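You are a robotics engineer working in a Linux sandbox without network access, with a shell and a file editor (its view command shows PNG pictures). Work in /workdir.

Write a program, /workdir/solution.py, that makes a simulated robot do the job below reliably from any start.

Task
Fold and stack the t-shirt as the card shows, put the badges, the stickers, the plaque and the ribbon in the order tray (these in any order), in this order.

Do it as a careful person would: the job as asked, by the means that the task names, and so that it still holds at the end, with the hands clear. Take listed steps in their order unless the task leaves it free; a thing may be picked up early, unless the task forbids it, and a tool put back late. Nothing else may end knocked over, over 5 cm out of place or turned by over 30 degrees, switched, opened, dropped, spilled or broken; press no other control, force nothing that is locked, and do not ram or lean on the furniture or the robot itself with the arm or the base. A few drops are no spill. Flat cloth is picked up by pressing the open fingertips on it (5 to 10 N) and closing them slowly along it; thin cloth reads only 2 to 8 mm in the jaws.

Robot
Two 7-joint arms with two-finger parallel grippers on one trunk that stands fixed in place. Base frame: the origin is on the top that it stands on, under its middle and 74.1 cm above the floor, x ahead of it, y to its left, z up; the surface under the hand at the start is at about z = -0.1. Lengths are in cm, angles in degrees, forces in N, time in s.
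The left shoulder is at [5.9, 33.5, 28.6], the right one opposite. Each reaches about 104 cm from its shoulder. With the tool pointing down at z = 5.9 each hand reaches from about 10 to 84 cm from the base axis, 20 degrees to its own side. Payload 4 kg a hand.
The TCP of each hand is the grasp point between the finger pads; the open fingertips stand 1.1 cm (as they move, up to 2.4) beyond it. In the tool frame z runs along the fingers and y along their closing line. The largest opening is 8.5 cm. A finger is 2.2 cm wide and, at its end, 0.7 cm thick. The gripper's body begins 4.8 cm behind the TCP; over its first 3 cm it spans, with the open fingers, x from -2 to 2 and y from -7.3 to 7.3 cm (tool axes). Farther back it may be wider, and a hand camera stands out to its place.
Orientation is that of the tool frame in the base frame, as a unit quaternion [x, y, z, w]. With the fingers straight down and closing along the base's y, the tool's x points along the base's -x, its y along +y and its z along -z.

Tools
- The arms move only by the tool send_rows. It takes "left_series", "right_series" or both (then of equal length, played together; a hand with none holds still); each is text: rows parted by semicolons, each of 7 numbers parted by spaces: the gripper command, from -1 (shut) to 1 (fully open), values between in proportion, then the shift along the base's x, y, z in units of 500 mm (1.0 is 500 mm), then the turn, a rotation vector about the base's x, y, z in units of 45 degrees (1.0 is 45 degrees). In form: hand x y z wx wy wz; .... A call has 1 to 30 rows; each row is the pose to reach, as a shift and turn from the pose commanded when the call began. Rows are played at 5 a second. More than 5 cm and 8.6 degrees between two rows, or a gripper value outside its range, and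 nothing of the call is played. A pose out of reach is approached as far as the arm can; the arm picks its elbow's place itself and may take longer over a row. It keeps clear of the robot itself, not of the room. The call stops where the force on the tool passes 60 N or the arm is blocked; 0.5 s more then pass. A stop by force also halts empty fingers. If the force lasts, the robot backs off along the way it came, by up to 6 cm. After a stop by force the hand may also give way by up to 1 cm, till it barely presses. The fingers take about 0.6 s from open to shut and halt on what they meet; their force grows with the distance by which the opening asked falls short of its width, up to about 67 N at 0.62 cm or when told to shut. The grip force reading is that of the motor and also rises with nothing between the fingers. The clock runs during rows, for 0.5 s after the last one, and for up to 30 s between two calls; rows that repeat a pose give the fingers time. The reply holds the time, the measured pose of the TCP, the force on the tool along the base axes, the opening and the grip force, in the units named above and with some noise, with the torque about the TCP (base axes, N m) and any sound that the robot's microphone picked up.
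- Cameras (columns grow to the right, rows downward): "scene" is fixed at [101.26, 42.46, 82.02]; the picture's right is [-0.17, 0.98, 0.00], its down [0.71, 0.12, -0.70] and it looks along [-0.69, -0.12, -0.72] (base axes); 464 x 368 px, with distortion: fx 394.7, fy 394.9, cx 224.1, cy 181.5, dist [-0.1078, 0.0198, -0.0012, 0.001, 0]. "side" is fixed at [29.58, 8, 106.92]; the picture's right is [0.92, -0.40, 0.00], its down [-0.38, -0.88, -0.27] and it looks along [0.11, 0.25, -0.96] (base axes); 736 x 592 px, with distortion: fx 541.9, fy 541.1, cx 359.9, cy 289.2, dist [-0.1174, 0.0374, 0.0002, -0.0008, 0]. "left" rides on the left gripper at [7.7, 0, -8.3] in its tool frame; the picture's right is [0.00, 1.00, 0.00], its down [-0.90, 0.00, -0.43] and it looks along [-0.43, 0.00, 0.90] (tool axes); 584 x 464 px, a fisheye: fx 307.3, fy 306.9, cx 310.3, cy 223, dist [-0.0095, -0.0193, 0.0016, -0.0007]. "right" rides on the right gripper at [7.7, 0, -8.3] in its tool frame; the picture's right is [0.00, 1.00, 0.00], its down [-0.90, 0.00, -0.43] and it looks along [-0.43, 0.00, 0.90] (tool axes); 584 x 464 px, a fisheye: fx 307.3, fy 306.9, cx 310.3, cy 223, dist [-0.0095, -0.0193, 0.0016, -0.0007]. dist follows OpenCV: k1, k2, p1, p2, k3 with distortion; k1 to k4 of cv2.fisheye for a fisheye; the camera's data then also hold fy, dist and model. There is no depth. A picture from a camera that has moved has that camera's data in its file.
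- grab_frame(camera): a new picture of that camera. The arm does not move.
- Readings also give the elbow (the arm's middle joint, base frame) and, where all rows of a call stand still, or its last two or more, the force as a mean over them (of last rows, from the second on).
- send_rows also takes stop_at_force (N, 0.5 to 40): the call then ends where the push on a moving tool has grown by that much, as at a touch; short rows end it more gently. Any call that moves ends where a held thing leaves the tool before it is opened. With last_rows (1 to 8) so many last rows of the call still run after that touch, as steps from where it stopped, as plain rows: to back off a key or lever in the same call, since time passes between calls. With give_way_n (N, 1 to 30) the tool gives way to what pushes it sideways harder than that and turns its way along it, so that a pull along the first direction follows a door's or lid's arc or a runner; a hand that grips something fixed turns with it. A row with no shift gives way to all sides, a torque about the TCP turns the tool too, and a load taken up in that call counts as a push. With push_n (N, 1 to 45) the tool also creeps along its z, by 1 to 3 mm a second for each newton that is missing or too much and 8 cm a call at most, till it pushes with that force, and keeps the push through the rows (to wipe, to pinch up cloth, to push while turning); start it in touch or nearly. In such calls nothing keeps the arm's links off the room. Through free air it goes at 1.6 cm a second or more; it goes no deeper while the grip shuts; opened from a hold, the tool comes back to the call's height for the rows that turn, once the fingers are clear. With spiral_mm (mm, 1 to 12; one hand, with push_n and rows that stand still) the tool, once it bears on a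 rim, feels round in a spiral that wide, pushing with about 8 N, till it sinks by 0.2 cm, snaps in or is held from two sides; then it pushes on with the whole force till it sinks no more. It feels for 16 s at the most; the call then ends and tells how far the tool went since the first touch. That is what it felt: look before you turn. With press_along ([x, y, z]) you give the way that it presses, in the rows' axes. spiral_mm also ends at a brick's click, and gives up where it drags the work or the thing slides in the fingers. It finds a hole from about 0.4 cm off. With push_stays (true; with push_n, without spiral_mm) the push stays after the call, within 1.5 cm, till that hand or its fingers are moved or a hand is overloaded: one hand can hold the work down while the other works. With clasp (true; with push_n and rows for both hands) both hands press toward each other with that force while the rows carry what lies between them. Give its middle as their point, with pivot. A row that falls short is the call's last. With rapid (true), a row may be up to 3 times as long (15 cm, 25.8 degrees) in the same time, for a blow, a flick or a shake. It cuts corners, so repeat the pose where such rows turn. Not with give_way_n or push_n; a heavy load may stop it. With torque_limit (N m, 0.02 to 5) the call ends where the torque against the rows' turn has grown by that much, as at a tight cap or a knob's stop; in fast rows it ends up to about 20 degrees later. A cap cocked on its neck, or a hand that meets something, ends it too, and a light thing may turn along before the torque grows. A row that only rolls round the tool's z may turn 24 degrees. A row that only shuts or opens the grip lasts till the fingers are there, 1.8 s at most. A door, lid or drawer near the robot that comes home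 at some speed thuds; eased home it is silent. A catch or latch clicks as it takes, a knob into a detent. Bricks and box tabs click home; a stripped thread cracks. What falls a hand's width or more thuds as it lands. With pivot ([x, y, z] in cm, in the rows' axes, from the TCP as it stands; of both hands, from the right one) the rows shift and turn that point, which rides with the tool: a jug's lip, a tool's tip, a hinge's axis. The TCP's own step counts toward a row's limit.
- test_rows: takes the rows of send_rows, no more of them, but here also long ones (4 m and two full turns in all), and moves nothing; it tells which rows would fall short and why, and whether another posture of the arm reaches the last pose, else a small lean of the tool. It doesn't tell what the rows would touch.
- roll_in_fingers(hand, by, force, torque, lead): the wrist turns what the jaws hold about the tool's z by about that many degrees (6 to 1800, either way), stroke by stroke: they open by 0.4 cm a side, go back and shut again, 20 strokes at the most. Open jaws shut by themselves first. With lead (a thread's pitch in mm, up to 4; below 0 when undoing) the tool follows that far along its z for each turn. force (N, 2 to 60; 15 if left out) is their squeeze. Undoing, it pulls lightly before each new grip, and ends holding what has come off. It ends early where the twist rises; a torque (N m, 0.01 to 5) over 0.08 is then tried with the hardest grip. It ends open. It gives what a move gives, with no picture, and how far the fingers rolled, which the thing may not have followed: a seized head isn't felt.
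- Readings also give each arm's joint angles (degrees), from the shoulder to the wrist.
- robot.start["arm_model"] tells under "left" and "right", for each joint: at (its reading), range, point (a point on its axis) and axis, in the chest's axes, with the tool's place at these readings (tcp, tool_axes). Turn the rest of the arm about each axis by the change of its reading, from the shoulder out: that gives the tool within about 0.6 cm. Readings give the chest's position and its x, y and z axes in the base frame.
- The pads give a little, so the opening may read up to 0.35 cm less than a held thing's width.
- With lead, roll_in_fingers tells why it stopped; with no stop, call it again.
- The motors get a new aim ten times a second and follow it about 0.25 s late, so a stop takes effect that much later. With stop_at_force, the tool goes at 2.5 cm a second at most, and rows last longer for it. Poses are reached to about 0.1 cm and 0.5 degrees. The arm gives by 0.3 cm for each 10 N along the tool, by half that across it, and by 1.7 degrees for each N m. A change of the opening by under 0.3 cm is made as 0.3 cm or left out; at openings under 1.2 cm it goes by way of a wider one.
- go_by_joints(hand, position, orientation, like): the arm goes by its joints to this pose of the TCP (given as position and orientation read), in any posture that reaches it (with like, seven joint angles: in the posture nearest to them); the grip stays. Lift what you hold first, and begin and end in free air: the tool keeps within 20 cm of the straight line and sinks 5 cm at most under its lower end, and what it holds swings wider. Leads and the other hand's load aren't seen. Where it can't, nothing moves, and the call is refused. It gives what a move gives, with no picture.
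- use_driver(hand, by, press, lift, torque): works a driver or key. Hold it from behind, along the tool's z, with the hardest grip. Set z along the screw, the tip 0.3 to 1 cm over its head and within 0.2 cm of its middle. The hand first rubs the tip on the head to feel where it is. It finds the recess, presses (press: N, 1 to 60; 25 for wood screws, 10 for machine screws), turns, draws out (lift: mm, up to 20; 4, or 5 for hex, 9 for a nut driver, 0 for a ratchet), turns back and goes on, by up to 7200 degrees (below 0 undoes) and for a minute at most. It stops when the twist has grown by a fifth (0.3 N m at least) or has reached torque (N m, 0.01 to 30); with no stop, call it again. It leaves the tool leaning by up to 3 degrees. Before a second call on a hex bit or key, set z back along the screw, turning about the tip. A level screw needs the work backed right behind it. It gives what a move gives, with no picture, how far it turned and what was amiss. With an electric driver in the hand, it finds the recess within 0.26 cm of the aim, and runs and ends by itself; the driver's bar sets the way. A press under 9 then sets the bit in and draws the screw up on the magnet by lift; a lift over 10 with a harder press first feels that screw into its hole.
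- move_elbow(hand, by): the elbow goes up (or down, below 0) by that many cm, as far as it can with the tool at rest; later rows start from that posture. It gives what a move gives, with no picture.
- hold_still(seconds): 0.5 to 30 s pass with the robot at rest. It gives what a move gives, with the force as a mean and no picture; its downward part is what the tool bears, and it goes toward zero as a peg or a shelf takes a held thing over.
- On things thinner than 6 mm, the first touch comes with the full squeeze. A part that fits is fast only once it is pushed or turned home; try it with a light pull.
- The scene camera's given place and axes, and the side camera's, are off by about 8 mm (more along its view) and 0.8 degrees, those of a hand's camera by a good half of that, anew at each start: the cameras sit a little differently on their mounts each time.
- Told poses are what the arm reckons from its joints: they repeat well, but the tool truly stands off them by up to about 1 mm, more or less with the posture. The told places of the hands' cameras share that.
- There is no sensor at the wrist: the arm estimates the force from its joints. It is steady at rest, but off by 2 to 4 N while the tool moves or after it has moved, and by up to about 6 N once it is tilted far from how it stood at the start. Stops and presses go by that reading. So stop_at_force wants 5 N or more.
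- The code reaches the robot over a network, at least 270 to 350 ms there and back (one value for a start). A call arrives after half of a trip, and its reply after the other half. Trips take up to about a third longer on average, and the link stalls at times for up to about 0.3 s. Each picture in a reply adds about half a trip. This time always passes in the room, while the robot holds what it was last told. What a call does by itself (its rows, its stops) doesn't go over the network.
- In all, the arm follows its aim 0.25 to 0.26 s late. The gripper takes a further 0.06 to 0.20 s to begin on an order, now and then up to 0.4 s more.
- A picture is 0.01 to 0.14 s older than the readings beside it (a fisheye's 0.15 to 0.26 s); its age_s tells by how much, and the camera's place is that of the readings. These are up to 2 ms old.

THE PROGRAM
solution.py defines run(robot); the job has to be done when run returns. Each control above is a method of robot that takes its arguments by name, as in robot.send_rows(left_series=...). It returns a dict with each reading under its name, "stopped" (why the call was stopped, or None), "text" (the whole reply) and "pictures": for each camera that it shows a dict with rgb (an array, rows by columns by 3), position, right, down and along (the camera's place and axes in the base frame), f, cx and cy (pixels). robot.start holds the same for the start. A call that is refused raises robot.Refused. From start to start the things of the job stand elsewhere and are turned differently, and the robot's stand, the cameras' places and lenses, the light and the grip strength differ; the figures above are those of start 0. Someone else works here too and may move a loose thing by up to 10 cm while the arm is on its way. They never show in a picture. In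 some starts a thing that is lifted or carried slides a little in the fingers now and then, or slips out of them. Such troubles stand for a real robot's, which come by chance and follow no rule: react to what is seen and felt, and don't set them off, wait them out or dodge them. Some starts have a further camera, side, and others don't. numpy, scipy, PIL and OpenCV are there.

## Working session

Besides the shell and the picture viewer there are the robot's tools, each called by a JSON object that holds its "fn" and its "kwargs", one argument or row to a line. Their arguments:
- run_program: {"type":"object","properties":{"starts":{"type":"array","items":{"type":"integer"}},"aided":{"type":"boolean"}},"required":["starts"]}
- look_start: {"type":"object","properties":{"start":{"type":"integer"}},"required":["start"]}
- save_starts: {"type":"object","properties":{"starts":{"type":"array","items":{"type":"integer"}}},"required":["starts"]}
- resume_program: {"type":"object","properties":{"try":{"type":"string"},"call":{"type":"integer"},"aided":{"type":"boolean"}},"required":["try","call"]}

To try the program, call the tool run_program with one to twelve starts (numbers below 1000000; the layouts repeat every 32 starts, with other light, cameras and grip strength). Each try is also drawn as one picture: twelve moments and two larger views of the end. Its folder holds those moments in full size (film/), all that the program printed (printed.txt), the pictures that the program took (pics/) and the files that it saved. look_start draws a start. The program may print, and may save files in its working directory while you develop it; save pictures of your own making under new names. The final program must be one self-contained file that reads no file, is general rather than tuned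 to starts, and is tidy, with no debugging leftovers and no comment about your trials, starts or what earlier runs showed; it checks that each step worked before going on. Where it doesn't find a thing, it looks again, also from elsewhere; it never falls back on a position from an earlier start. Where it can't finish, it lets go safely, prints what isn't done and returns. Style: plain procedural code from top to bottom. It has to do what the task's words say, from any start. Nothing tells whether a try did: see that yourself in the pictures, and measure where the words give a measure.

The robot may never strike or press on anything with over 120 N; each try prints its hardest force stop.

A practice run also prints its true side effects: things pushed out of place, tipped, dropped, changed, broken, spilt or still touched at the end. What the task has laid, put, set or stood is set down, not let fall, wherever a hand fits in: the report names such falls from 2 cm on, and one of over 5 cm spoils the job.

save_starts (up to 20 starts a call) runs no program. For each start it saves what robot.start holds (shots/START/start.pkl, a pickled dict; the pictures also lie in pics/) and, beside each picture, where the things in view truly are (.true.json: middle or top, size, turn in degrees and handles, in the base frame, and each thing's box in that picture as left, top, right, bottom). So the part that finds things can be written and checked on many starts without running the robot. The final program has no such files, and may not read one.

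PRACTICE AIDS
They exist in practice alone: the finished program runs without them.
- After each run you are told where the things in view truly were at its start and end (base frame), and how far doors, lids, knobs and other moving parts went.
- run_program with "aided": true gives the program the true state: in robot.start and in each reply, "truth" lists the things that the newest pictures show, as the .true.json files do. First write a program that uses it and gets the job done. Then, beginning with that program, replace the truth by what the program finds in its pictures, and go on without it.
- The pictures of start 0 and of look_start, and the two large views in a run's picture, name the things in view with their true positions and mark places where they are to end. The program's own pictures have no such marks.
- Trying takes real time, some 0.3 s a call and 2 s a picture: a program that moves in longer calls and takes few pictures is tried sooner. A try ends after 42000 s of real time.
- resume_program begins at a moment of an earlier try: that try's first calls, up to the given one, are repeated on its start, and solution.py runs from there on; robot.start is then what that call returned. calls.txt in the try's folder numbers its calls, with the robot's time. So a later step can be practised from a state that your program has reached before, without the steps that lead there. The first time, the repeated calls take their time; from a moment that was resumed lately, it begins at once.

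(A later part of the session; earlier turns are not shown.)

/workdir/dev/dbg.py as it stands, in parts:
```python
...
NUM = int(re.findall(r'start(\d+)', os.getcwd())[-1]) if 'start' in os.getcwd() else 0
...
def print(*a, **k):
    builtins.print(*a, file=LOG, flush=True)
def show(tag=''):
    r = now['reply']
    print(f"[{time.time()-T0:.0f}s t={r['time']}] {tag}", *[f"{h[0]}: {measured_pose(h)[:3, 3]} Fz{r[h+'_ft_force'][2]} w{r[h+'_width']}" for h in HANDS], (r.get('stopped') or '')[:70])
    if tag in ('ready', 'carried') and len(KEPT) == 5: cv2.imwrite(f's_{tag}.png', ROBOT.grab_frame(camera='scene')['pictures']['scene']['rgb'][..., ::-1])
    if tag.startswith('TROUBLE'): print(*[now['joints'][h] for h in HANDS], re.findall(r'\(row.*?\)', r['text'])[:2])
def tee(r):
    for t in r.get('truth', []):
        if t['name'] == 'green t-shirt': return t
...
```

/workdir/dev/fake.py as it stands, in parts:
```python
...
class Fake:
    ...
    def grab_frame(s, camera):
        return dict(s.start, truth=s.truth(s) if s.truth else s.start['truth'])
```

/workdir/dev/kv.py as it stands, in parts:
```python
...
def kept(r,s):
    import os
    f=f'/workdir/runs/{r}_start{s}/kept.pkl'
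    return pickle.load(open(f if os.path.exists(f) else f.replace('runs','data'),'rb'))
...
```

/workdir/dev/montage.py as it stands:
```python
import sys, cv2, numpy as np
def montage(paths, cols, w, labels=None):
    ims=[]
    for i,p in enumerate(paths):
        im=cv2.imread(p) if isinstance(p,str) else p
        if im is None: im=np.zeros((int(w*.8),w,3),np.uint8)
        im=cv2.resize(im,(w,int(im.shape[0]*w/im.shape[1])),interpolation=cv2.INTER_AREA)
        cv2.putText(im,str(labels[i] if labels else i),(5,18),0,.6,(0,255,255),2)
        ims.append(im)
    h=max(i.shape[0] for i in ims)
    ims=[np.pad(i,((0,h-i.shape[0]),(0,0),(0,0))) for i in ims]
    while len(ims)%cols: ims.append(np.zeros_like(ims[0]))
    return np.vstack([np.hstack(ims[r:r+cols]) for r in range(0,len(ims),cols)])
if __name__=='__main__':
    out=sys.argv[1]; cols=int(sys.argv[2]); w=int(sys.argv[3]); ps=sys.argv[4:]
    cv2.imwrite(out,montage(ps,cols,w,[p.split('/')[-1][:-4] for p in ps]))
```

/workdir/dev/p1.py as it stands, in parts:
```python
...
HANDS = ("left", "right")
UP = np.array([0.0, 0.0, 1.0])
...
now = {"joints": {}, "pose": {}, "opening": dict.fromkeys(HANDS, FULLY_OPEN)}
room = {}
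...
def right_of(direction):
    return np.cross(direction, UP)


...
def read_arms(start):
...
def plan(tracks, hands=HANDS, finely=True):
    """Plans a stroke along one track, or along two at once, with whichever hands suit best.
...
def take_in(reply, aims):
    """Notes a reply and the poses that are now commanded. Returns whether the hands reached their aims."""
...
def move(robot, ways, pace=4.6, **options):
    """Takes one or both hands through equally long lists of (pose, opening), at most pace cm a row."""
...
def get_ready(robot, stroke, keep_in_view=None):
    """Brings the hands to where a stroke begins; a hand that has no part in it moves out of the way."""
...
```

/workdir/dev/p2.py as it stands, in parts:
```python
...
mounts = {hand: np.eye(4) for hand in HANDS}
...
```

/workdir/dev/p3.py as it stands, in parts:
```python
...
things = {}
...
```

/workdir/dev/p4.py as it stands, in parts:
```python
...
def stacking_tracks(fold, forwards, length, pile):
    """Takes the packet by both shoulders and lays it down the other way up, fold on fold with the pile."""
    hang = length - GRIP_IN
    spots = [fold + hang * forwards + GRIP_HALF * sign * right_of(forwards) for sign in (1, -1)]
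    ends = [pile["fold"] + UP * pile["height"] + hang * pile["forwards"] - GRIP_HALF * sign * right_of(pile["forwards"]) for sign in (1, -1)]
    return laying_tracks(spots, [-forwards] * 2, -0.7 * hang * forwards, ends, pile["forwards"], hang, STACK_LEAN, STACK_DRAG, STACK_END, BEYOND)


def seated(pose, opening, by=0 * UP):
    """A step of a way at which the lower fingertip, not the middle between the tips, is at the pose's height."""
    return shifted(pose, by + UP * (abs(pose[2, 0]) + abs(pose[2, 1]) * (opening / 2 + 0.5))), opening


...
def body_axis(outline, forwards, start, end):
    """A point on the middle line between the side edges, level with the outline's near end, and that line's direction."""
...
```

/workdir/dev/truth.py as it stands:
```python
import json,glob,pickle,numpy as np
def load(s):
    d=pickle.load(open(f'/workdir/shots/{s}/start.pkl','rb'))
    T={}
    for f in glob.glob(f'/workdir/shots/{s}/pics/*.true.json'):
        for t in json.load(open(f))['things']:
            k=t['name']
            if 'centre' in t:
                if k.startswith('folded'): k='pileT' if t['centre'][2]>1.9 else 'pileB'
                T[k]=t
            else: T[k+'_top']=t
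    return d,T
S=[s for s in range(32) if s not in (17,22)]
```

View /workdir/dev/a.png

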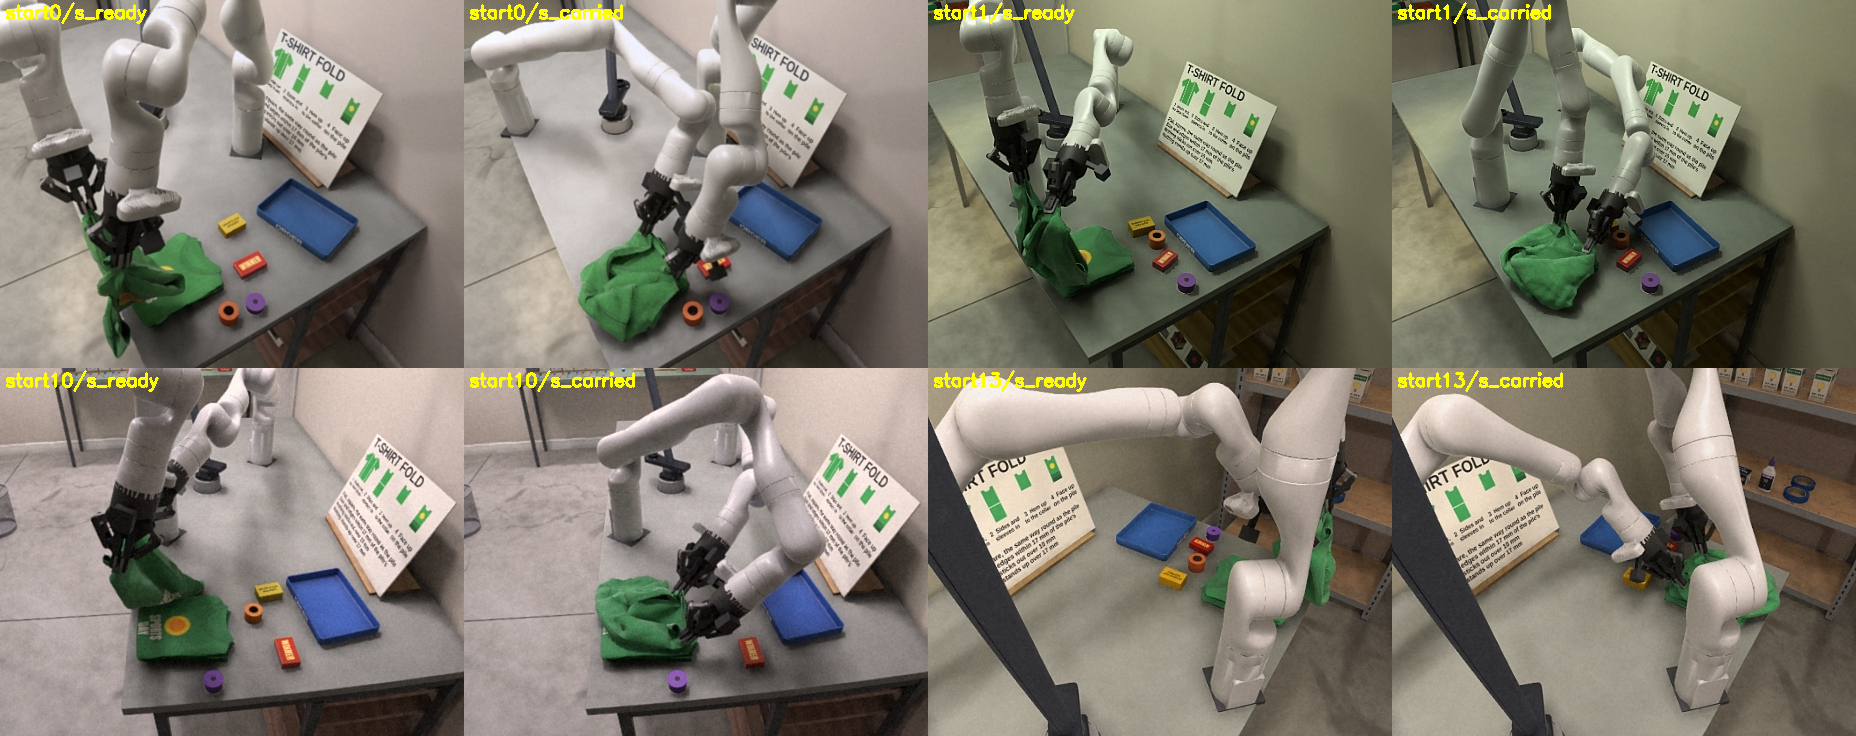

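```bash
cd /workdir/dev; cat p1.py
```

```text
"""Folds the t-shirt, lays it on its pile and then puts the four small things into the order tray.

Lengths are in cm and angles in degrees, in the base frame. A pose is the 4 x 4 matrix of the tool's axes
at the point between the shut fingertips.
"""
import itertools

import cv2
import numpy as np
from scipy import ndimage, optimize
from scipy.spatial import cKDTree
from scipy.spatial.transform import Rotation

HANDS = ("left", "right")
UP = np.array([0.0, 0.0, 1.0])
TCP_TO_TIP = 2.4
FULLY_OPEN = 8.5
HOVER = 13.0

# Balls (x, y, z, radius) that cover a hand, in the tool's axes, and the radii of all balls of an arm.
HAND_BALLS = np.array([
    [0, 0, -2.8, 1.7], [0, 3.7, -7.5, 2.7], [0, -3.7, -7.5, 2.7], [0, 0, -12, 4.7], [0, 0, -17.5, 4.2],
    [0, 0, -22.5, 4.2], [0, 0, -27.5, 4.3], [6.9, 0, -11.3, 2.8], [5.2, 2.2, -18, 3.0], [5.2, -2.2, -18, 3.0]])
RADII = np.r_[4.9, 4.9, 4.9, 4.9, 5.3, 5.3, 4.8, 4.6, 4.4, 4.3, 4.6, 4.6, HAND_BALLS[:, 3]]
MARGIN = 3.0
LIMIT_MARGINS = np.array([20, 12, 20, 8, 20, 8, 14])

arms = {}
now = {"joints": {}, "pose": {}, "opening": dict.fromkeys(HANDS, FULLY_OPEN)}
room = {}


class Trouble(Exception):
    """A step did not go as planned."""


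def unit(v):
    return v / np.linalg.norm(v, axis=-1, keepdims=True)


def heading(v):
    return np.degrees(np.arctan2(v[..., 1], v[..., 0]))


def toward(angle):
    angle = np.radians(angle)
    return np.stack([np.cos(angle), np.sin(angle), 0 * angle], -1)


def wrap(angle):
    return (angle + 180) % 360 - 180


def other(hand):
    return "left" if hand == "right" else "right"


def right_of(direction):
    return np.cross(direction, UP)


def on_table(point, height=0.0):
    return point * [1, 1, 0] + UP * (room["table"] + height)


def pose_from(axes, place):
    return np.r_[np.c_[axes, place], [[0, 0, 0, 1]]]


# ---------------------------------------------------------------- the arms and what is in their way

def spheres(centres, radius, margin=MARGIN):
    """Obstacles are rows of x, y, z, radius and the gap that an arm should keep from them."""
    centres = np.asarray(centres, float)
    sizes = [np.broadcast_to(size, centres.shape[:-1])[..., None] for size in (radius, margin)]
    return np.concatenate([centres] + sizes, -1)


def half_space(point, normal, margin=MARGIN):
    return spheres([point - 1e5 * normal], 1e5, margin)


def read_arms(start):
    chest, turn = np.array(start["chest position"]), np.array(start["chest axes"])
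    fixed = [spheres([[0, 0, 1], [0, 0, 6], [-7, 0, 6]], [5.0, 4.4, 5.0], 2.0), spheres(np.linspace([-1, 0, 9], [-22, 0, 92], 22), 2.3)]
    for hand in HANDS:
        model = start["arm_model"][hand]
        points, axes = chest + model["point"] @ turn, unit(model["axis"] @ turn)
        twists = np.zeros((7, 4, 4))
        twists[:, :3, :3] = np.cross(np.eye(3), axes[:, None])
        twists[:, :3, 3] = np.cross(points, axes)
        tool_axes = Rotation.from_matrix((model["tool_axes"] @ turn).T).as_matrix()
        tip = chest + model["tcp"] @ turn + TCP_TO_TIP * tool_axes[:, 2]
        shoulder, elbow, wrist = points[1::2]
        balls = np.r_[shoulder + np.outer([0.37, 0.53, 0.68, 0.83], elbow - shoulder), elbow + np.outer([-2.3, 2.3], axes[3]),
                      elbow + np.outer([0.22, 0.42, 0.62, 0.81], wrist - elbow), wrist + np.outer([-1.7, 1.7], axes[5]),
                      tip + HAND_BALLS[:, :3] @ tool_axes.T]
        foot = points[0] * [1, 1, 0]
        fixed += [spheres(foot + np.outer([2, 7, 12, 17, 22], UP), 4.9), spheres([foot + UP * shoulder[2]], 7.0)]
        arms[hand] = {"at": np.array(model["at"]), "range": np.array(model["range"]).T, "twists": twists, "foot": foot,
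                      "sense": np.sign(axes[0, 2]), "tool": pose_from(tool_axes, tip), "balls": np.c_[balls, np.ones(len(balls))],
                      "links": np.r_[1, 2, 2, 2, 2, 2, 3, 3, 4, 4, 4, 4, [6] * len(HAND_BALLS)]}
    room.update(table=0.0, obstacles={"robot": np.concatenate(fixed)})


def forward(hand, joints):
    """Poses and ball centres for an array (..., 7) of joint angles."""
    arm = arms[hand]
    angles = np.radians(joints - arm["at"])[..., None, None]
    links = np.eye(4) + np.sin(angles) * arm["twists"] + (1 - np.cos(angles)) * (arm["twists"] @ arm["twists"])
    for k in range(1, 7):
        links[..., k, :, :] = links[..., k - 1, :, :] @ links[..., k, :, :]
    return links[..., 6, :, :] @ arm["tool"], np.einsum("...bij,bj->...bi", links[..., arm["links"], :3, :], arm["balls"])


def nearest(balls, others=None, floor=0.0):
    """The obstacle that each ball comes nearest to: the room, the table raised by floor, or the other arm's balls."""
    around = np.concatenate(list(room["obstacles"].values()) + [half_space(on_table(UP, floor), UP, 1.0)])
    around = np.broadcast_to(around, balls.shape[:-2] + around.shape)
    if others is not None:
        around = np.concatenate([around, spheres(np.broadcast_to(others, balls.shape), RADII)], -2)
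    centres = np.swapaxes(around[..., :3], -1, -2)
    distance = np.sqrt(np.abs((balls ** 2).sum(-1)[..., None] + (centres ** 2).sum(-2)[..., None, :] - 2 * balls @ centres))
    leeway = (distance - RADII[:, None] - around[..., None, :, 3]) / around[..., None, :, 4]
    return np.take_along_axis(around, leeway.argmin(-1)[..., None], -2)


def closeness(balls, near):
    """For each ball: 0 with the wished gap to its obstacle or more, 1 where they touch."""
    return np.maximum(1 - (np.linalg.norm(balls - near[..., :3], axis=-1) - RADII - near[..., 3]) / near[..., 4], 0)


def tightness(hand, joints, other_joints, floor=0.0):
    balls = forward(hand, joints)[1]
    return closeness(balls, nearest(balls, forward(other(hand), other_joints)[1], floor)).max(-1)


# ---------------------------------------------------------------- planning strokes

def station(tip, closing, lean=0 * UP, twist=40, tilt=35, level=False):
    """A row of a track: the fingertips' place, the heading of the jaws' closing line, the way that the wrist should
    lean (a vector, in degrees), how many degrees each may easily be off, and whether both tips must be equally high."""
    return np.r_[tip, closing, lean[:2], 57 / twist, 57 / tilt, 30 * level]


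def fill_in(tracks):
    """Adds stations to tracks of equal length until they lie close. Also returns the indices of the given ones."""
    tracks = np.array(tracks)
    change = np.diff(tracks, axis=1)
    steps = np.maximum(np.linalg.norm(change[..., :3], axis=-1) / 14, np.linalg.norm(change[..., 3:6], axis=-1) / 35)
    marks = np.r_[0, np.cumsum(np.floor(steps.max(0)) + 1)].astype(int)
    blend = np.array([np.interp(np.arange(marks[-1] + 1), marks, row) for row in np.eye(len(marks))])
    return blend.T @ tracks, marks


def halved(series):
    """Series (tries, stations, values) with a further station in the middle of each step."""
    doubled = np.repeat(series, 2, axis=1)
    return (doubled[:, 1:] + doubled[:, :-1]) / 2


def wished_axes(track):
    """The tool's x and z axes that a track asks for."""
    flat = track.reshape(-1, track.shape[-1])
    lean = Rotation.from_rotvec(np.c_[-flat[:, 5], flat[:, 4], 0 * flat[:, 0]], degrees=True)
    return [lean.apply(axis).reshape(track.shape[:-1] + (3,)) for axis in (toward(flat[:, 3] + 90), -UP)]


def first_guesses(hand, track):
    """Pairs of a track, with the jaws either way round, and rough joint angles, for each winding of the wrist."""
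    bearing = np.degrees(np.unwrap(np.radians(heading(track[:, :3] - arms[hand]["foot"]))))
    guesses = []
    for half_turns in range(-5, 6):
        turned = track + 180 * half_turns * np.eye(9)[3]
        roll = turned[:, 3] + 90 - bearing
        if abs(roll.max() + roll.min()) / 2 < 165:
            joints = np.tile([0.0, 25, 0, 95, 0, 55, 0], (len(track), 1))
            joints[:, [0, 6]] = arms[hand]["sense"] * np.c_[bearing, roll]
            guesses.append((turned, joints))
    return guesses


def improve(hand, track, joints, others, stride):
    """One Gauss-Newton step on joint angles (tries, stations, 7). Returns them and each try's cost before the step.
    From station to station the joints change as little as they can, because that is how the arm follows rows."""
    nudged = joints + 0.01 * np.eye(8, 7, -1)[:, None, None]
    poses, balls = forward(hand, nudged)
    poses = poses[..., :3, :]
    x, z = wished_axes(track)
    low, high = arms[hand]["range"]
    misfit = np.concatenate([
        4 * (poses[..., 3] - track[..., :3]), (poses[..., 0] - x) * track[..., 6:7], (poses[..., 2] - z) * track[..., 7:8],
        poses[..., 2, 1:2] * track[..., 8:], 5 * closeness(balls, nearest(balls[0], others)) ** 1.5,
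        5 * np.maximum(1 - np.minimum(nudged - low, high - nudged) / LIMIT_MARGINS, 0) ** 1.5,
        nudged[..., [2, 4]] / 120, np.maximum(1 - nudged[..., [3, 5]] / [35, 15], 0) * [3, 1]], -1)
    slopes = np.moveaxis(misfit[1:] - misfit[0], 0, -2) / 0.01
    motion = np.moveaxis((poses[1:] - poses[0]) * [30, 30, 30, 1], 0, 2).reshape(joints.shape + (12,))
    swivel = np.linalg.eigh(motion @ np.swapaxes(motion, -1, -2))[1][..., 0]
    swivel = unit(swivel[:, 1:] + swivel[:, :-1] * np.sign((swivel[:, 1:] * swivel[:, :-1]).sum(-1))[..., None])
    springs = np.eye(7) / 70 ** 2 + swivel[..., None] * swivel[..., None, :] / np.clip(stride / 3, 0.4, 2) ** 2
    tries, count = joints.shape[:2]
    steps, chain = np.diff(joints, axis=1), np.diff(np.eye(count), axis=0)
    pulls = (springs @ steps[..., None])[..., 0]
    stiffness = np.einsum("kmn,tkij->tminj", chain[:, :, None] * chain[:, None], springs, optimize=True)
    for k in range(count):
        stiffness[:, k, :, k] += slopes[:, k] @ np.swapaxes(slopes[:, k], -1, -2) + np.eye(7) * 0.02 / stride
    gradient = (slopes @ misfit[0][..., None])[..., 0] + chain.T @ pulls
    change = np.linalg.solve(stiffness.reshape(tries, 7 * count, -1), gradient.reshape(tries, -1, 1)).reshape(joints.shape)
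    cost = (misfit[0] ** 2).sum(-1)
    cost[:, 1:] += (pulls * steps).sum(-1)
    return joints - change / np.maximum(np.abs(change).max(-1, keepdims=True) / stride, 1), cost.max(1)


def plan(tracks, hands=HANDS, finely=True):
    """Plans a stroke along one track, or along two at once, with whichever hands suit best.
    Returns its cost and, for each hand, which track it takes, its joint angles and its poses."""
    tracks, marks = fill_in(tracks)
    alone = {}
    for hand in hands:
        guesses = [(k,) + guess for k, track in enumerate(tracks) for guess in first_guesses(hand, track)]
        index, turned, joints = (np.array(column) for column in zip(*guesses))
        for stride in np.geomspace(30, 4, 12):
            joints, cost = improve(hand, turned, joints, None, stride)
        alone[hand] = [(hand,) + option for option in zip(cost, index, turned, joints)]
    if len(tracks) == 1:
        teams = [(option,) for hand in hands for option in alone[hand]]
        extra = [np.abs(team[0][4][0] - now["joints"][team[0][0]]).max() / 400 for team in teams]
    else:
        teams = [(a, b) for a in alone["left"] for b in alone["right"] if a[2] != b[2]]
        extra = [4 * (tightness("left", a[4], b[4]) ** 2).mean() for a, b in teams]
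    order = np.argsort([sum(option[1] for option in team) + more for team, more in zip(teams, extra)])
    teams = [teams[k] for k in order[:3 if len(tracks) == 2 else 1]]
    members = {options[0][0]: options for options in zip(*teams)}
    turned, joints = ({h: np.array([option[k] for option in members[h]]) for h in members} for k in (3, 4))
    if finely:
        turned, joints, marks = {h: halved(turned[h]) for h in members}, {h: halved(joints[h]) for h in members}, 2 * marks
    cost = {}
    for stride in np.geomspace(12, 0.5, 8 * len(tracks)):
        for h in members:
            others = forward(other(h), joints[other(h)])[1] if len(tracks) == 2 else None
            joints[h], cost[h] = improve(h, turned[h], joints[h], others, stride)
    if finely and len(tracks) == 2:
        passing = {h: halved(halved(joints[h])) for h in HANDS}
        cost = {h: np.maximum(cost[h], 25 * tightness(h, passing[h], passing[other(h)]).max(1) ** 3) for h in HANDS}
    best = np.argmin(sum(cost.values()))
    stroke = {"cost": max(c[best] for c in cost.values()), "marks": marks, "index": {}, "joints": {}, "poses": {}}
    for h in members:
        poses = forward(h, joints[h][best])[0]
        poses[:, :3, 3] = turned[h][best, :, :3]
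        stroke["index"][h], stroke["joints"][h], stroke["poses"][h] = int(members[h][best][2]), joints[h][best], poses
    return stroke


# ---------------------------------------------------------------- moving

def measured_pose(hand):
    axes = Rotation.from_quat(now["reply"][hand + "_orientation"]).as_matrix()
    return pose_from(axes, now["reply"][hand + "_position"] + TCP_TO_TIP * axes[:, 2])


def turn_between(a, b):
    return Rotation.from_matrix(b[..., :3, :3] @ a[:3, :3].T).as_rotvec(degrees=True)


def shifted(pose, by):
    return pose_from(pose[:3, :3], pose[:3, 3] + by)


def take_in(reply, aims):
    """Notes a reply and the poses that are now commanded. Returns whether the hands reached their aims."""
    now["reply"] = reply
    arrived = not reply.get("stopped")
    for hand in HANDS:
        now["joints"][hand] = np.array(reply[hand + "_joint angles"], float)
        pose = measured_pose(hand)
        aim = aims.get(hand, now["pose"].get(hand, pose))
        off = max(np.linalg.norm(pose[:3, 3] - aim[:3, 3]), np.linalg.norm(turn_between(pose, aim)) / 3)
        now["pose"][hand] = aim if off < 0.9 and not reply.get("stopped") else pose
        arrived = arrived and off < 2
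    return arrived


def move(robot, ways, pace=4.6, **options):
    """Takes one or both hands through equally long lists of (pose, opening), at most pace cm a row."""
    tcp = lambda poses: poses[..., :3, 3] - TCP_TO_TIP * poses[..., :3, 2]
    rows = {h: [(now["pose"][h], now["opening"][h])] for h in ways}
    legs = list(zip(*ways.values()))
    for ends, most in zip(legs, np.broadcast_to(pace, len(legs))):
        starts = [rows[h][-1] for h in ways]
        steps = 1 + int(max(max(np.linalg.norm(tcp(b[0]) - tcp(a[0])) / most, np.linalg.norm(turn_between(a[0], b[0])) / 7.9)
                            for a, b in zip(starts, ends)))
        for h, (a, was), (b, opening) in zip(ways, starts, ends):
            for share in np.arange(1, steps + 1) / steps:
                axes = Rotation.from_rotvec(share * turn_between(a, b), degrees=True).as_matrix() @ a[:3, :3]
                rows[h].append((pose_from(axes, a[:3, 3] + share * (b - a)[:3, 3]), was + share * (opening - was)))
    for first in range(1, len(rows[next(iter(ways))]), 30):
        series, aims = {}, {}
        for h in ways:
            poses, openings = (np.array(column) for column in zip(*rows[h][first:first + 30]))
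            table = np.c_[np.clip(2 * openings / FULLY_OPEN - 1, -1, 1), (tcp(poses) - tcp(now["pose"][h])) / 50,
                          turn_between(now["pose"][h], poses) / 45]
            series[h + "_series"] = ";".join(" ".join(f"{value:.5f}" for value in row) for row in table)
            aims[h], now["opening"][h] = poses[-1], openings[-1]
        if not take_in(robot.send_rows(**series, **options), aims):
            if now["reply"]["stopped"] and "stop_at_force" in options:
                return
            raise Trouble(now["reply"]["stopped"] or "an arm fell short of its aim")


def find_route(hand, start, goal, other_joints):
    """Corners of a free way through the joint angles, well above the table; None where none is found.
    Two trees of free ways grow from both ends toward the same random aims until they meet."""
    along = lambda a, b: tightness(hand, np.linspace(a, b, 30), other_joints, HOVER - 1.5)
    direct = along(start, goal)
    if direct[-1] > 0.95:
        return None
    if direct.max() < max(direct[0] + 0.1, direct[-1] + 0.1, 0.3):
        return [goal]
    dice, (low, high) = np.random.default_rng(0), arms[hand]["range"]
    trees = [[([end], max(tight + 0.1, 0.3))] for end, tight in ((start, direct[0]), (goal, direct[-1]))]
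    for spread in np.linspace(0.5, 2, 120):
        shares = (dice.uniform(-0.5, 1.5, (10, 1)) + 0.4 * dice.normal(size=(10, 7))).clip(0, 1)
        stray = spread * dice.normal(size=(10, 7)) * dice.uniform(size=(10, 1)) * [30, 25, 15, 25, 15, 25, 30]
        aims, arrived = np.clip(start + shares * (goal - start) + stray, low + 12, high - 12), [{}, {}]
        for tree, ways in zip(trees, arrived):
            tips = np.array([way[-1] for way, _ in tree])
            nearby = np.linalg.norm((tips[:, None] - aims) * [4, 4, 3, 3, 2, 2, 1], axis=-1).argmin(0)
            for k, tight in enumerate(along(tips[nearby], aims).T):
                way, allowed = tree[nearby[k]]
                free = np.argmax(np.r_[tight, np.inf] > allowed)
                if free == len(tight):
                    ways[k] = way + [aims[k]]
                    tree.append((ways[k], np.clip(tight[-1] + 0.1, 0.3, allowed)))
                elif free > 3:
                    tree.append((way + [way[-1] + (aims[k] - way[-1]) * 0.7 * free / len(tight)], allowed))
        routes = [way + arrived[1][k][-2::-1] for k, way in arrived[0].items() if k in arrived[1]]
        if routes:
            route = min(routes, key=lambda way: np.abs(np.diff(way, axis=0)).max(1).sum())
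            for k in range(len(route) - 2, 0, -1):
                if along(route[k - 1], route[k + 1]).max() < 0.3:
                    del route[k]
            return route[1:]
    return None


def go(robot, hand, joints, splits=2):
    """Takes an arm straight through its joint angles, in halves where the robot declines the whole way."""
    pose = forward(hand, joints)[0]
    try:
        reply = robot.go_by_joints(hand=hand, position=(pose[:3, 3] - TCP_TO_TIP * pose[:3, 2]).tolist(),
                                   orientation=Rotation.from_matrix(pose[:3, :3]).as_quat().tolist(), like=joints.tolist())
    except robot.Refused as refusal:
        if not splits:
            raise Trouble(str(refusal))
        for part in ((now["joints"][hand] + joints) / 2, joints):
            go(robot, hand, part, splits - 1)
        return
    if not take_in(reply, {hand: pose}):
        raise Trouble(reply["stopped"] or "an arm fell short of its aim")


def parking(hand, busy, away_from):
    """Joint angles at which an arm is clear of the other arm's (busy) and out of the view down on a place."""
    here = now["joints"][hand]
    bent = [(-12, 128, 64), (5, 112, 63), (-8, 100, 88), (22, 92, 66), (-25, 100, 100)]
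    options = np.array([here] + [[turn, a, 0, b, 0, c, roll] for turn in range(-130, 131, 13) for a, b, c in bent
                                 for roll in (np.clip(here[6], -120, 120), 0)])
    balls, others = forward(hand, options)[1], forward(other(hand), busy)[1]
    apart = (np.linalg.norm(balls[:, :, None] - others.reshape(-1, 3), axis=-1) - RADII[:, None] - np.tile(RADII, len(busy))).min((1, 2))
    tight = closeness(balls, nearest(balls, None, HOVER - 1.5) * [1, 1, 1, 1, 2]).max(1)
    over = np.linalg.norm((balls - away_from)[:, 10:, :2], axis=-1).min(1)
    cost = 100 * tight ** 2 + 5 * np.maximum(8 - apart, 0) + np.maximum(32 - over, 0) + np.abs(options - here).max(1) / 20
    return options[np.argmin(cost)]


def travel(robot, goals):
    """Takes empty hands through free air to their goals (joint angles), one after the other."""
    goals = [(h, joints) for h, joints in goals.items() if np.abs(joints - now["joints"][h]).max() > 0.5]
    orders = list(itertools.permutations(goals))
    if len(goals) == 2:
        orders += [(None,) + order for order in orders]
    for order in orders:
        at, legs = dict(now["joints"]), []
        for step in order:
            if step is None:
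                first, goal = order[1]
                step = other(first), parking(other(first), np.linspace(at[first], goal, 6), forward(first, goal)[0][:3, 3])
            route = find_route(step[0], at[step[0]], step[1], at[other(step[0])])
            if route is None:
                break
            at[step[0]] = step[1]
            legs += [(step[0], corner) for corner in route]
        else:
            for hand, corner in legs:
                go(robot, hand, corner)
            return
    raise Trouble("there is no free way for the arms")


def get_ready(robot, stroke, keep_in_view=None):
    """Brings the hands to where a stroke begins; a hand that has no part in it moves out of the way."""
    if stroke["cost"] > 25:
        raise Trouble("the arms cannot reach there")
    goals = {h: joints[0] for h, joints in stroke["joints"].items()}
    if len(goals) == 1:
        (hand, joints), = stroke["joints"].items()
        place = stroke["poses"][hand][0, :3, 3] if keep_in_view is None else keep_in_view
        goals = {other(hand): parking(other(hand), joints, place), **goals}
    travel(robot, goals)
```

```bash
cd /workdir/dev; cat p2.py p3.py; cat off.py mk.sh; tail -32 ../runs/016_start13/calls.txt | cut -c1-110; ls ../shots | tr '\n' ' '
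```

```text
# ---------------------------------------------------------------- seeing

# A colour is a hue, how far it may be off, and the least saturation.
GREEN, BLUE, YELLOWISH = (132, 36, 0.26), (219, 22, 0.3), (45, 30, 0.25)
mounts = {hand: np.eye(4) for hand in HANDS}


def view_of(picture, hand):
    """A hand camera's picture with its colours evened out and a mask of what the robot itself does not hide."""
    f, cx, cy = picture["f"], picture["cx"], picture["cy"]
    rows, columns = np.indices(picture["rgb"].shape[:2])
    across, down = np.abs(columns - cx) / f, (rows - cy) / f
    fingers = down > np.where(across < 0.27, 0.52, np.maximum(0.1, 0.55 * across - 0.13)) * (now["opening"][hand] > 8)
    view = {"hand": hand, "lens": np.array([[f, 0, cx], [0, picture["fy"], cy], [0, 0, 1]]), "dist": np.array(picture["dist"], float),
            "told": pose_from(np.c_[picture["right"], picture["down"], picture["along"]], picture["position"]),
            "grey": cv2.cvtColor(picture["rgb"], cv2.COLOR_RGB2GRAY), "clear": np.uint8((np.hypot(across, down) < 1.02) & ~fingers)}
    own, others = (spheres(forward(h, now["joints"][h])[1], RADII) for h in (hand, other(hand)))
    balls = np.r_[own[:-len(HAND_BALLS)], others, room["obstacles"]["robot"]]
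    sizes = f * (balls[:, 3] + 1.5) / np.linalg.norm(balls[:, :3] - picture["position"], axis=1)
    for (column, row), size in zip(pixels_of(view, balls[:, :3]), sizes):
        cv2.circle(view["clear"], (int(column), int(row)), int(size), 0, -1)
    rgb = cv2.GaussianBlur(picture["rgb"].astype(np.float32), (0, 0), 0.7)
    for dull in (0.33, 0.2):
        plain = (view["clear"] > 0) & (cv2.cvtColor(rgb, cv2.COLOR_RGB2HSV)[..., 1] < dull)
        rgb *= 128 / np.median(np.r_[rgb[plain], [[128] * 3]], axis=0)
    view["hsv"] = cv2.cvtColor(rgb, cv2.COLOR_RGB2HSV)
    return view


def snap(robot, hand):
    return view_of(robot.grab_frame(camera=hand)["pictures"][hand], hand)


def pixels_of(view, points):
    camera = view["told"] @ mounts[view["hand"]]
    local = (points - camera[:3, 3]) @ camera[:3, :3]
    reach = np.linalg.norm(local[..., :2], axis=-1, keepdims=True) + 1e-9
    angle = np.arctan2(reach, local[..., 2:])
    bent = np.where(angle < 1.3, angle * np.polyval(np.r_[view["dist"][::-1], 1], angle ** 2), 100)
    return local[..., :2] * bent / reach * view["lens"].diagonal()[:2] + view["lens"][:2, 2]


def coloured(view, colour):
    hue, saturation, value = cv2.split(view["hsv"])
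    return (np.abs(wrap(hue - colour[0])) < colour[1]) & (saturation > colour[2]) & (value > 25)


def grid_about(middle, forwards, half, cell):
    """A level square of points; its first index runs along forwards, its second to the right of that."""
    steps = np.arange(-half, half, cell) + cell / 2
    return middle + steps[:, None, None] * forwards + steps[:, None] * right_of(forwards)


def shares(views, grid, colours):
    """For each colour, the share of the views that show it at each point; and which points are seen at all."""
    seen, shown = 0.0, 0.0
    for view in views:
        pixels = pixels_of(view, grid).astype(np.float32)
        sample = lambda mask: cv2.remap(np.float32(mask * view["clear"]), pixels, None, cv2.INTER_LINEAR)
        seen = seen + sample(1)
        shown = shown + np.array([sample(coloured(view, colour)) for colour in colours])
    return shown / np.maximum(seen, max(len(views) / 4.5, 1)), seen > 0.99


def matched_rays(views):
    """For the marks that two views have in common: the numbers of both views and the rays in each camera's axes."""
    sift, matcher, marks = cv2.SIFT_create(900, contrastThreshold=0.025), cv2.BFMatcher(), []
    for number, view in enumerate(views):
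        keys, looks = sift.detectAndCompute(view["grey"], view["clear"])
        if len(keys) > 5:
            pixels = np.array([[key.pt for key in keys]]) - 0.25
            flat = cv2.fisheye.undistortPoints(pixels, view["lens"], view["dist"])[0]
            marks.append((number, unit(np.c_[flat, np.ones(len(flat))]), looks))
    numbers, rays = [], []
    for (i, rays_i, looks_i), (j, rays_j, looks_j) in itertools.combinations(marks, 2):
        for best, second in matcher.knnMatch(looks_i, looks_j, k=2):
            if best.distance < 0.75 * second.distance:
                numbers.append((i, j))
                rays.append((rays_i[best.queryIdx], rays_j[best.trainIdx]))
    if len(rays) < 50:
        raise Trouble("the pictures have too little in common")
    return np.array(numbers), np.array(rays)


def crossings(views, numbers, rays):
    """Where pairs of rays come closest, by what angle (radians) they miss, and whether they cross at a good angle."""
    cameras = np.array([view["told"] @ mounts[view["hand"]] for view in views])[numbers]
    a, b = np.einsum("nkij,nkj->kni", cameras[..., :3, :3], rays)
    base, normal = cameras[:, 1, :3, 3] - cameras[:, 0, :3, 3], np.cross(a, b)
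    sine = np.linalg.norm(normal, axis=1)
    depth_a, depth_b = ((np.cross(base, ray) * normal).sum(1) / sine ** 2 for ray in (b, a))
    miss = (base * normal).sum(1) / np.linalg.norm(np.c_[np.cross(base, a), np.cross(base, b)], axis=1)
    return cameras[:, 0, :3, 3] + depth_a[:, None] * a, miss, (np.minimum(depth_a, depth_b) > 12) & (sine > 0.12)


def calibrate(views):
    """Finds how the cameras truly sit on the hands. Returns the places of the marks that the views have in common."""
    numbers, rays = matched_rays(views)

    def misses(errors):
        for hand, error in zip(HANDS, errors.reshape(2, 6)):
            mounts[hand] = pose_from(Rotation.from_rotvec(error[:3], degrees=True).as_matrix(), error[3:])
        miss = crossings(views, numbers, rays)[1] / tolerance
        return np.r_[miss / np.hypot(1, miss), errors]

    errors = np.zeros(12)
    for tolerance in (0.02, 0.006, 0.002):
        errors = optimize.least_squares(misses, errors).x
    misses(errors)
    points, miss, sound = crossings(views, numbers, rays)
    return points[sound & (np.abs(miss) < 0.003)]


# ---------------------------------------------------------------- finding the things

ITEMS = ("ribbon", "plaque", "stickers", "badges")  # by their hues, from purple through red to yellow
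# For each thing: its colour, the least and the most area that it covers, and the height of its outline.
looks = {"shirt": (GREEN, 120, 2000, 0.4), "pile": (GREEN, 250, 900, 3.0), "tray": (BLUE, 200, 600, 3.1)}
things = {}
FOUR_SIDES, TWO_SIDES = (135, 45, -45, -135), (45, -45)


def patches(mask, grid):
    mask = cv2.morphologyEx(np.uint8(mask), cv2.MORPH_CLOSE, np.ones((3, 3)))
    return [grid[c[:, 0, 1], c[:, 0, 0]] for c in cv2.findContours(mask, cv2.RETR_EXTERNAL, cv2.CHAIN_APPROX_NONE)[0] if len(c) > 12]


def hull_of(outline):
    return cv2.convexHull(np.float32(outline[:, :2]))


def area_of(outline):
    return cv2.contourArea(hull_of(outline))


def distance_from(outline, points):
    """How far points lie outside the convex hull of an outline; below 0 inside."""
    corners = hull_of(outline)[:, 0]
    sides = unit(np.roll(corners, -1, 0) - corners)
    normals = np.c_[sides[:, 1], -sides[:, 0]]
    return (points[..., :2] @ normals.T - (normals * corners).sum(1)).max(-1)


def box_of(outline):
    """Middle, direction of the long side, length and width of the tightest rectangle round an outline."""
    middle, sides, angle = cv2.minAreaRect(hull_of(outline))
    return on_table(np.r_[middle, 0]), toward(np.float64(angle + 90 * (sides[1] > sides[0]))), max(sides), min(sides)


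def note_card(marks):
    """The card is the steep plane with the most marks. The arms keep off it and off whatever is behind it."""
    marks = marks[(marks[:, 2] > 3) & (marks[:, 2] < 45) & (np.linalg.norm(marks, axis=1) < 130)]
    if len(marks) < 60:
        return
    a, b, c = marks[np.random.default_rng(0).integers(len(marks), size=(3, 400))]
    normals = unit(np.cross(b - a, c - a) + 1e-9)
    within = (np.abs(marks @ normals.T - (normals * a).sum(1)) < 0.6) & (np.abs(normals[:, 2]) < 0.55)
    marks = marks[within[:, within.sum(0).argmax()]]
    if len(marks) < 60:
        return
    marks = marks[cKDTree(marks).query(marks, 3)[0][:, -1] < 4]
    middle = marks.mean(0)
    normal = np.linalg.svd(marks - middle, full_matrices=False)[2][2]
    back = unit(normal * [1, 1, 0]) * np.sign(normal[:2] @ middle[:2])
    side, slope = right_of(back), UP - back * normal[2] / (normal @ back)
    across = (marks - middle) @ side
    foot = middle - slope * middle[2] + np.outer(np.linspace(across.min() - 2, across.max() + 2, 12), side)
    room["back"], room["card"] = back, np.r_[foot - 2.5 * back, foot + 20 * back]
    room["obstacles"]["card"] = spheres(np.concatenate([foot + slope * z + 2.5 * back for z in np.linspace(2, 28, 7)]), 3.2)
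    room["obstacles"]["wall"] = half_space(foot[0] + 32 * slope, -back, 4.0)


def note_things(views):
    """Picks the things out of the patches of colour on which the views agree."""
    grid = grid_about(on_table(25 * toward(0), 1.8), toward(0), 95, 0.4)
    within_reach = np.min([np.linalg.norm(grid - arms[hand]["foot"], axis=-1) for hand in HANDS], 0) < 92
    searched = within_reach & ((grid - room["card"][0]) @ room["back"] < 18) & (distance_from(room["card"], grid) > 0)

    def sized(mask, least, most):
        return [p for p in patches(mask & searched, grid) if least < area_of(p) < most and box_of(p)[2] < 3.6 * box_of(p)[3]]

    hues = np.arange(258, 425, 6)
    green, blue, *bright = shares(views, grid, [GREEN, BLUE] + [(hue, 9, 0.4) for hue in hues])[0]
    cloth, trays = sized(green > 0.6, *looks["shirt"][1:3]), sized(blue > 0.6, *looks["tray"][1:3])
    squareness = lambda p: area_of(p) / np.prod(box_of(p)[2:])
    if len(cloth) < 2 or not trays:
        return
    things["pile"], things["tray"] = max(cloth, key=squareness), max(trays, key=squareness)
    things["shirt"] = max((p for p in cloth if p is not things["pile"]), key=area_of)
    small, chosen = [], []
    for hue, share in zip(hues, bright):
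        for patch in sized(share > 0.55, 7, 45) + sized(share > 0.8, 7, 45):
            outside = distance_from(patch, grid)
            if box_of(patch)[2] < 9 and share[outside < 0].max() > 0.85 and share[np.abs(outside - 3) < 1].mean() < 0.22:
                small.append((share[outside < 0].sum(), hue, patch))
    for _, hue, patch in sorted(small, key=lambda entry: -entry[0]):
        if all(distance_from(taken, patch.mean(0)) > 0.5 for taken in cloth + [entry[1] for entry in chosen]):
            chosen.append((hue, patch))
    chosen.sort(key=lambda entry: sum(distance_from(things[name], entry[1].mean(0)) for name in ("pile", "tray")))
    if len(chosen) >= len(ITEMS):
        for name, (hue, patch) in zip(ITEMS, sorted(chosen[:len(ITEMS)], key=lambda entry: entry[0])):
            things[name], looks[name] = patch, ((hue, 15, 0.3), 9, 60, 2.5)


def plan_round(spot, closing, rolls, hands=HANDS, leans=np.zeros((4, 2))):
    """A stroke that rolls a hand above a spot, so that its camera looks from several sides."""
    strokes = [plan([[station(spot, closing + way * roll, lean, twist=60, tilt=20) for roll, lean in zip(rolls, leans)]], hands) for way in (1, -1)]
    effort = lambda stroke: stroke["cost"] + sum(np.abs(joints[0] - now["joints"][h]).max() for h, joints in stroke["joints"].items()) / 300
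    return min(strokes, key=effort)


def look_round(robot, stroke):
    (hand, poses), = stroke["poses"].items()
    views = [snap(robot, hand)]
    for start, end in zip(stroke["marks"], stroke["marks"][1:]):
        move(robot, {hand: [(pose, FULLY_OPEN) for pose in poses[start + 1:end + 1]]})
        views.append(snap(robot, hand))
    return views


def survey(robot):
    """Looks all round with both hands, from further places if need be. Returns the views."""
    views = [snap(robot, hand) for hand in HANDS]
    between = np.mean([now["pose"][hand][1, 3] for hand in HANDS])
    for ahead, aside, height in ((30, between, 36), (36, between / 3, 42), (28, 1.4 * between, 42)):
        rounds = {}
        for hand, sign in zip(HANDS, (1, -1)):
            spot, leans = np.array([ahead, aside + 19 * sign, height]), np.array([[0, 0], [-14, 0], [0, 0], [-8, -10 * sign]])
            stroke = plan_round(spot, heading(spot - arms[hand]["foot"]) + 90, FOUR_SIDES, [hand], leans)
            if stroke["cost"] < 10:
                rounds[hand] = stroke
        travel(robot, {hand: stroke["joints"][hand][0] for hand, stroke in rounds.items()})
        for stroke in rounds.values():
            views += look_round(robot, stroke)
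        note_card(calibrate(views))
        if "card" in room:
            note_things(views)
        if ITEMS[0] in things:
            return views
    raise Trouble("not all things of the job are to be seen")


def open_hands(robot, hands=HANDS):
    ways = {hand: [(now["pose"][hand], FULLY_OPEN)] for hand in hands if now["opening"][hand] < FULLY_OPEN}
    if ways:
        move(robot, ways)


def trace(views, name, height=None):
    """A thing's outline near its last known place, or None; and whether all of it is seen."""
    colour, least, most, usual = looks[name]
    last, _, length, _ = box_of(things[name])
    grid = grid_about(on_table(last, height or usual), toward(0), length / 2 + 16, 0.1 if name in ITEMS else 0.15)
    (share,), seen = shares(views, grid, [colour])
    found = [p for p in patches(share > min(0.5 + 0.03 * len(views), 0.75), grid) if least / 2 < area_of(p) < most]
    if name in ITEMS:
        found = [p for p in found if all(distance_from(things[n], p.mean(0)) > -0.5 for n in ITEMS + ("pile",) if n != name)]
    if not found:
        return None, False
    outline = min(found, key=lambda p: (np.linalg.norm(p.mean(0) - last) + 10) / area_of(p))
    rim = grid[seen & ~ndimage.binary_erosion(seen, iterations=2)]
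    return outline, area_of(outline) > least and np.sum(cKDTree(rim).query(outline)[0] < 0.2) < 3


def look_at(robot, name, above, rolls=FOUR_SIDES, height=None):
    """Measures a thing's outline from above, with further looks until all of it is seen. Returns the views."""
    last, lengthwise, _, _ = box_of(things[name])
    views, aim = [], last
    open_hands(robot)
    for attempt in range(6):
        stroke = plan_round(on_table(aim, above), heading(lengthwise) + 45, rolls)
        if stroke["cost"] < 20:
            get_ready(robot, stroke)
            views += look_round(robot, stroke)
        outline, whole = trace(views, name, height) if views else (None, False)
        if outline is None:
            views, aim, above = [], last + 10 * toward(137.0 * attempt), min(above + 6, 42)
        elif whole and np.linalg.norm(box_of(outline)[0] - aim) < above / 4 or attempt >= 2:
            things[name] = outline
            return views
        else:
            views, aim, rolls = [], box_of(outline)[0], FOUR_SIDES
    raise Trouble(f"the {name} cannot be found")


def has_moved(view, name):
    """Whether a view shows that a thing no longer lies where it was measured."""
    colour, _, _, height = looks[name]
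    middle, _, length, _ = box_of(things[name])
    grid = grid_about(on_table(middle, height), toward(0), length / 2 + 4, 0.2)
    (shown,), seen = shares([view], grid, [(colour[0], 70, 0.15)])
    inside = seen & (distance_from(things[name], grid) < -0.3)
    print("   fill", name, inside.sum(), "%.2f" % shown[inside].mean())
    return inside.sum() > 50 and shown[inside].mean() < 0.6


def leeway_on_table(points):
    """How far points are from all that stands on the table, except the shirt. The table is known to reach
    as far as things stand on it."""
    ring = toward(np.arange(0, 360, 30))
    standing = [things[name] for name in things if name != "shirt"] + [5.2 * ring] + [arms[h]["foot"] + 6.2 * ring for h in HANDS]
    axes = np.array([room["back"], -room["back"], right_of(room["back"]), -right_of(room["back"])])
    edges = (np.concatenate(standing + [room["card"][:12] + 6 * room["back"]]) @ axes.T).max(0)
    return np.min([(edges - points @ axes.T).min(-1) + 1] + [distance_from(p, points) for p in standing + [room["card"]]], 0)


def feel_table(robot):
    """Touches a bare spot near the shirt with shut fingers, to learn the table's height."""
    spots = grid_about(things["shirt"].mean(0), toward(0), 30, 2).reshape(-1, 3)
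    bare = np.minimum(leeway_on_table(spots), distance_from(things["shirt"], spots))
    spot = spots[np.argmin(5 * np.maximum(9 - bare, 0) + np.linalg.norm(spots - 32 * toward(0), axis=1))]
    stroke = plan([[station(on_table(spot, height), 0, twist=200, tilt=5) for height in (HOVER + 3, 0)]])
    get_ready(robot, stroke)
    (hand, poses), = stroke["poses"].items()
    move(robot, {hand: [(shifted(poses[-1], 2 * UP), 0)]})
    move(robot, {hand: [(shifted(poses[-1], -2.5 * UP), 0)]}, pace=0.16, stop_at_force=7)
    touched, pose, push = now["reply"]["stopped"], measured_pose(hand), now["reply"][hand + "_ft_force"][2]
    print("touch", hand, pose[:3, 3].tolist(), pose[2, :2].tolist(), push, touched)
    move(robot, {hand: [(shifted(pose, UP), 0), (poses[0], FULLY_OPEN)]})
    if not touched:
        raise Trouble("the table was not felt")
    room["table"] = pose[2, 3] - abs(pose[2, 0])
# offline helpers
import glob,time,sys
for f in 'p1 p2 p3 p4 p5'.split(): exec(compile(open(f'/workdir/dev/{f}.py').read(),f+'.py','exec'))
from truth import load,S,pickle
from montage import montage
np.set_printoptions(precision=1,suppress=True,linewidth=200)
S11=[0,1,4,9,10,13,18,19,21,25,26,28]
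def mk(p):
    h=p['hand']; M=p['pose']; z=M[:3,2]
    st=plan([[station(M[:3,3],heading(M[:3,1]),np.degrees(-z),5,5)]],[h]); now['joints'][h]=st['joints'][h][0]
    v=view_of(p,h); v['rgb']=p['rgb']; return v
def load11(s):
    D=pickle.load(open(f'/workdir/data/011_start{s}/data.pkl','rb')); T=load(s)[1]
    read_arms(D['start']); now['pose']={}; take_in(D['start'],{})
    V={'survey':[dict(view_of(D['start']['pictures'][h],h),rgb=D['start']['pictures'][h]['rgb']) for h in HANDS]}
    mk(D['survey'][4])
    for k in D:
        if k!='start': V[k]=V.get(k,[])+[mk(p) for p in D[k]]
    room['table']=T['badges']['foot_top_z'][0]
    return V,T
def orth(v,g): return cv2.remap(v['rgb'],pixels_of(v,g).astype('f'),None,cv2.INTER_LINEAR)[::-1,:,::-1].copy()
def scene(s,C={}):
    if not C: C.update(pickle.load(open('/workdir/data/SC.pkl','rb')))
    th,rm,pile=C[s]; d=load(s)[0]; room.clear(); read_arms(d); now['pose']={}; take_in(d,{}); things.clear(); things.update(th)
    ob=dict(rm['obstacles'],robot=room['obstacles']['robot']); room.update(rm,obstacles=ob)
    return pile
#!/bin/bash
cd /workdir/dev; cat "$@" > ../solution.py; python3 -m py_compile ../solution.py
119 356.8 s go_by_joints
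120 359.5 s go_by_joints
121 359.8 s grab_frame
122 363.1 s send_rows
123 363.4 s grab_frame
124 366.7 s send_rows
125 367.0 s grab_frame
126 370.4 s send_rows
127 370.7 s grab_frame
128 372.9 s send_rows
129 374.5 s go_by_joints
130 382.8 s go_by_joints
131 384.3 s go_by_joints
132 387.3 s go_by_joints
133 390.8 s send_rows
134 397.7 s send_rows
135 400.4 s send_rows
136 400.7 s grab_frame
137 404.4 s send_rows
138 404.7 s grab_frame
139 407.7 s send_rows
140 409.3 s send_rows
141 412.5 s go_by_joints
142 414.9 s go_by_joints
143 415.2 s grab_frame
144 418.5 s send_rows
145 418.8 s grab_frame
146 422.2 s send_rows
147 422.4 s grab_frame
148 425.8 s send_rows
149 426.1 s grab_frame
150 426.6 s grab_frame
0 1 10 11 12 13 14 15 16 18 19 2 20 21 23 24 25 26 27 28 29 3 30 31 4 5 6 7 8 9 
```

```bash
cd /workdir/dev; cat > res.py <<'E'
def restore(robot, run='016', k=4):
    K = pickle.load(open(f'/workdir/data/{run}_start{NUM}/kept.pkl', 'rb'))
    read_arms(pickle.load(open(f'/workdir/shots/{NUM}/start.pkl', 'rb')))
    things.update(K[k]['things']); room.update(K[k]['room']); mounts.update(K[k]['mounts'])
    take_in(robot.start, {})
    for h in HANDS: now['opening'][h] = min(round(robot.start[h + '_width'] + .04, 1), 8.5)
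    f = K[5]['way']
    return K[k]['way'], {'fold': K[5]['at'] + 11 * f, 'forwards': f, 'length': np.ptp(things['pile'] @ f), 'width': np.ptp(things['pile'] @ right_of(f)), 'height': 3.7}
SHOTS = []
def shot(robot, tag, cams=HANDS):
    for c in cams:
        r = robot.grab_frame(camera=c); cv2.imwrite(f'q{len(SHOTS):02d}_{tag}_{c}.png', r['pictures'][c]['rgb'][..., ::-1]); SHOTS.append(0)
        t = tee(r)
    return t
E
cat > e13.py <<'E'
def run2(robot):
    forwards, pile = restore(robot)
    fold, forwards = body_axis(things["shirt"], forwards, 3, 17)
    size = ((things["shirt"] - fold) @ forwards).max()
    A = np.array([forwards, right_of(forwards), UP]); top = fold + size * forwards
    def tr(tag, cams=('scene',)):
        t = shot(robot, tag, cams); show(tag)
        if t: print('     ', *[(np.array(p) - top) @ A.T for p in t['own_corners'] + [t['neck']]], t['top_z'])
    print([{k: v for k, v in t.items() if k != 'box'} for t in robot.grab_frame(camera='scene')['truth'] if 'shirt' in t['name'] or 'pile' in t['name']])
    tr('start')
    tracks = stacking_tracks(fold, forwards, size, pile); opening = 5
    stroke = plan(tracks)
    move(robot, {hand: [(now["pose"][hand], opening)] for hand in stroke["poses"]})
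    get_ready(robot, stroke)
    first = stroke['marks'][1]
    for width, height in [(opening, 5), (opening, -0.15), (3.5, -0.15), (2.3, -0.15), (1.3, -0.12), (0, -0.05), (0, 1.2), (0, 4), (0, 8)]:
        way = {}
        for hand, poses in stroke["poses"].items():
            wished = -forwards
            inward = poses[first, :3, 1] * np.sign(poses[first, :3, 1] @ wished) * [1, 1, 0]
            way[hand] = [seated(poses[first], width, 2 * wished + UP * height - inward * width / 2)] * 2
        move(robot, way)
        tr(f'{width}_{height}', ('left', 'right'))
E
bash mk.sh p1.py p2.py p3.py p4.py p5.py dbg.py res.py e13.py
```

```text
(no output)
```

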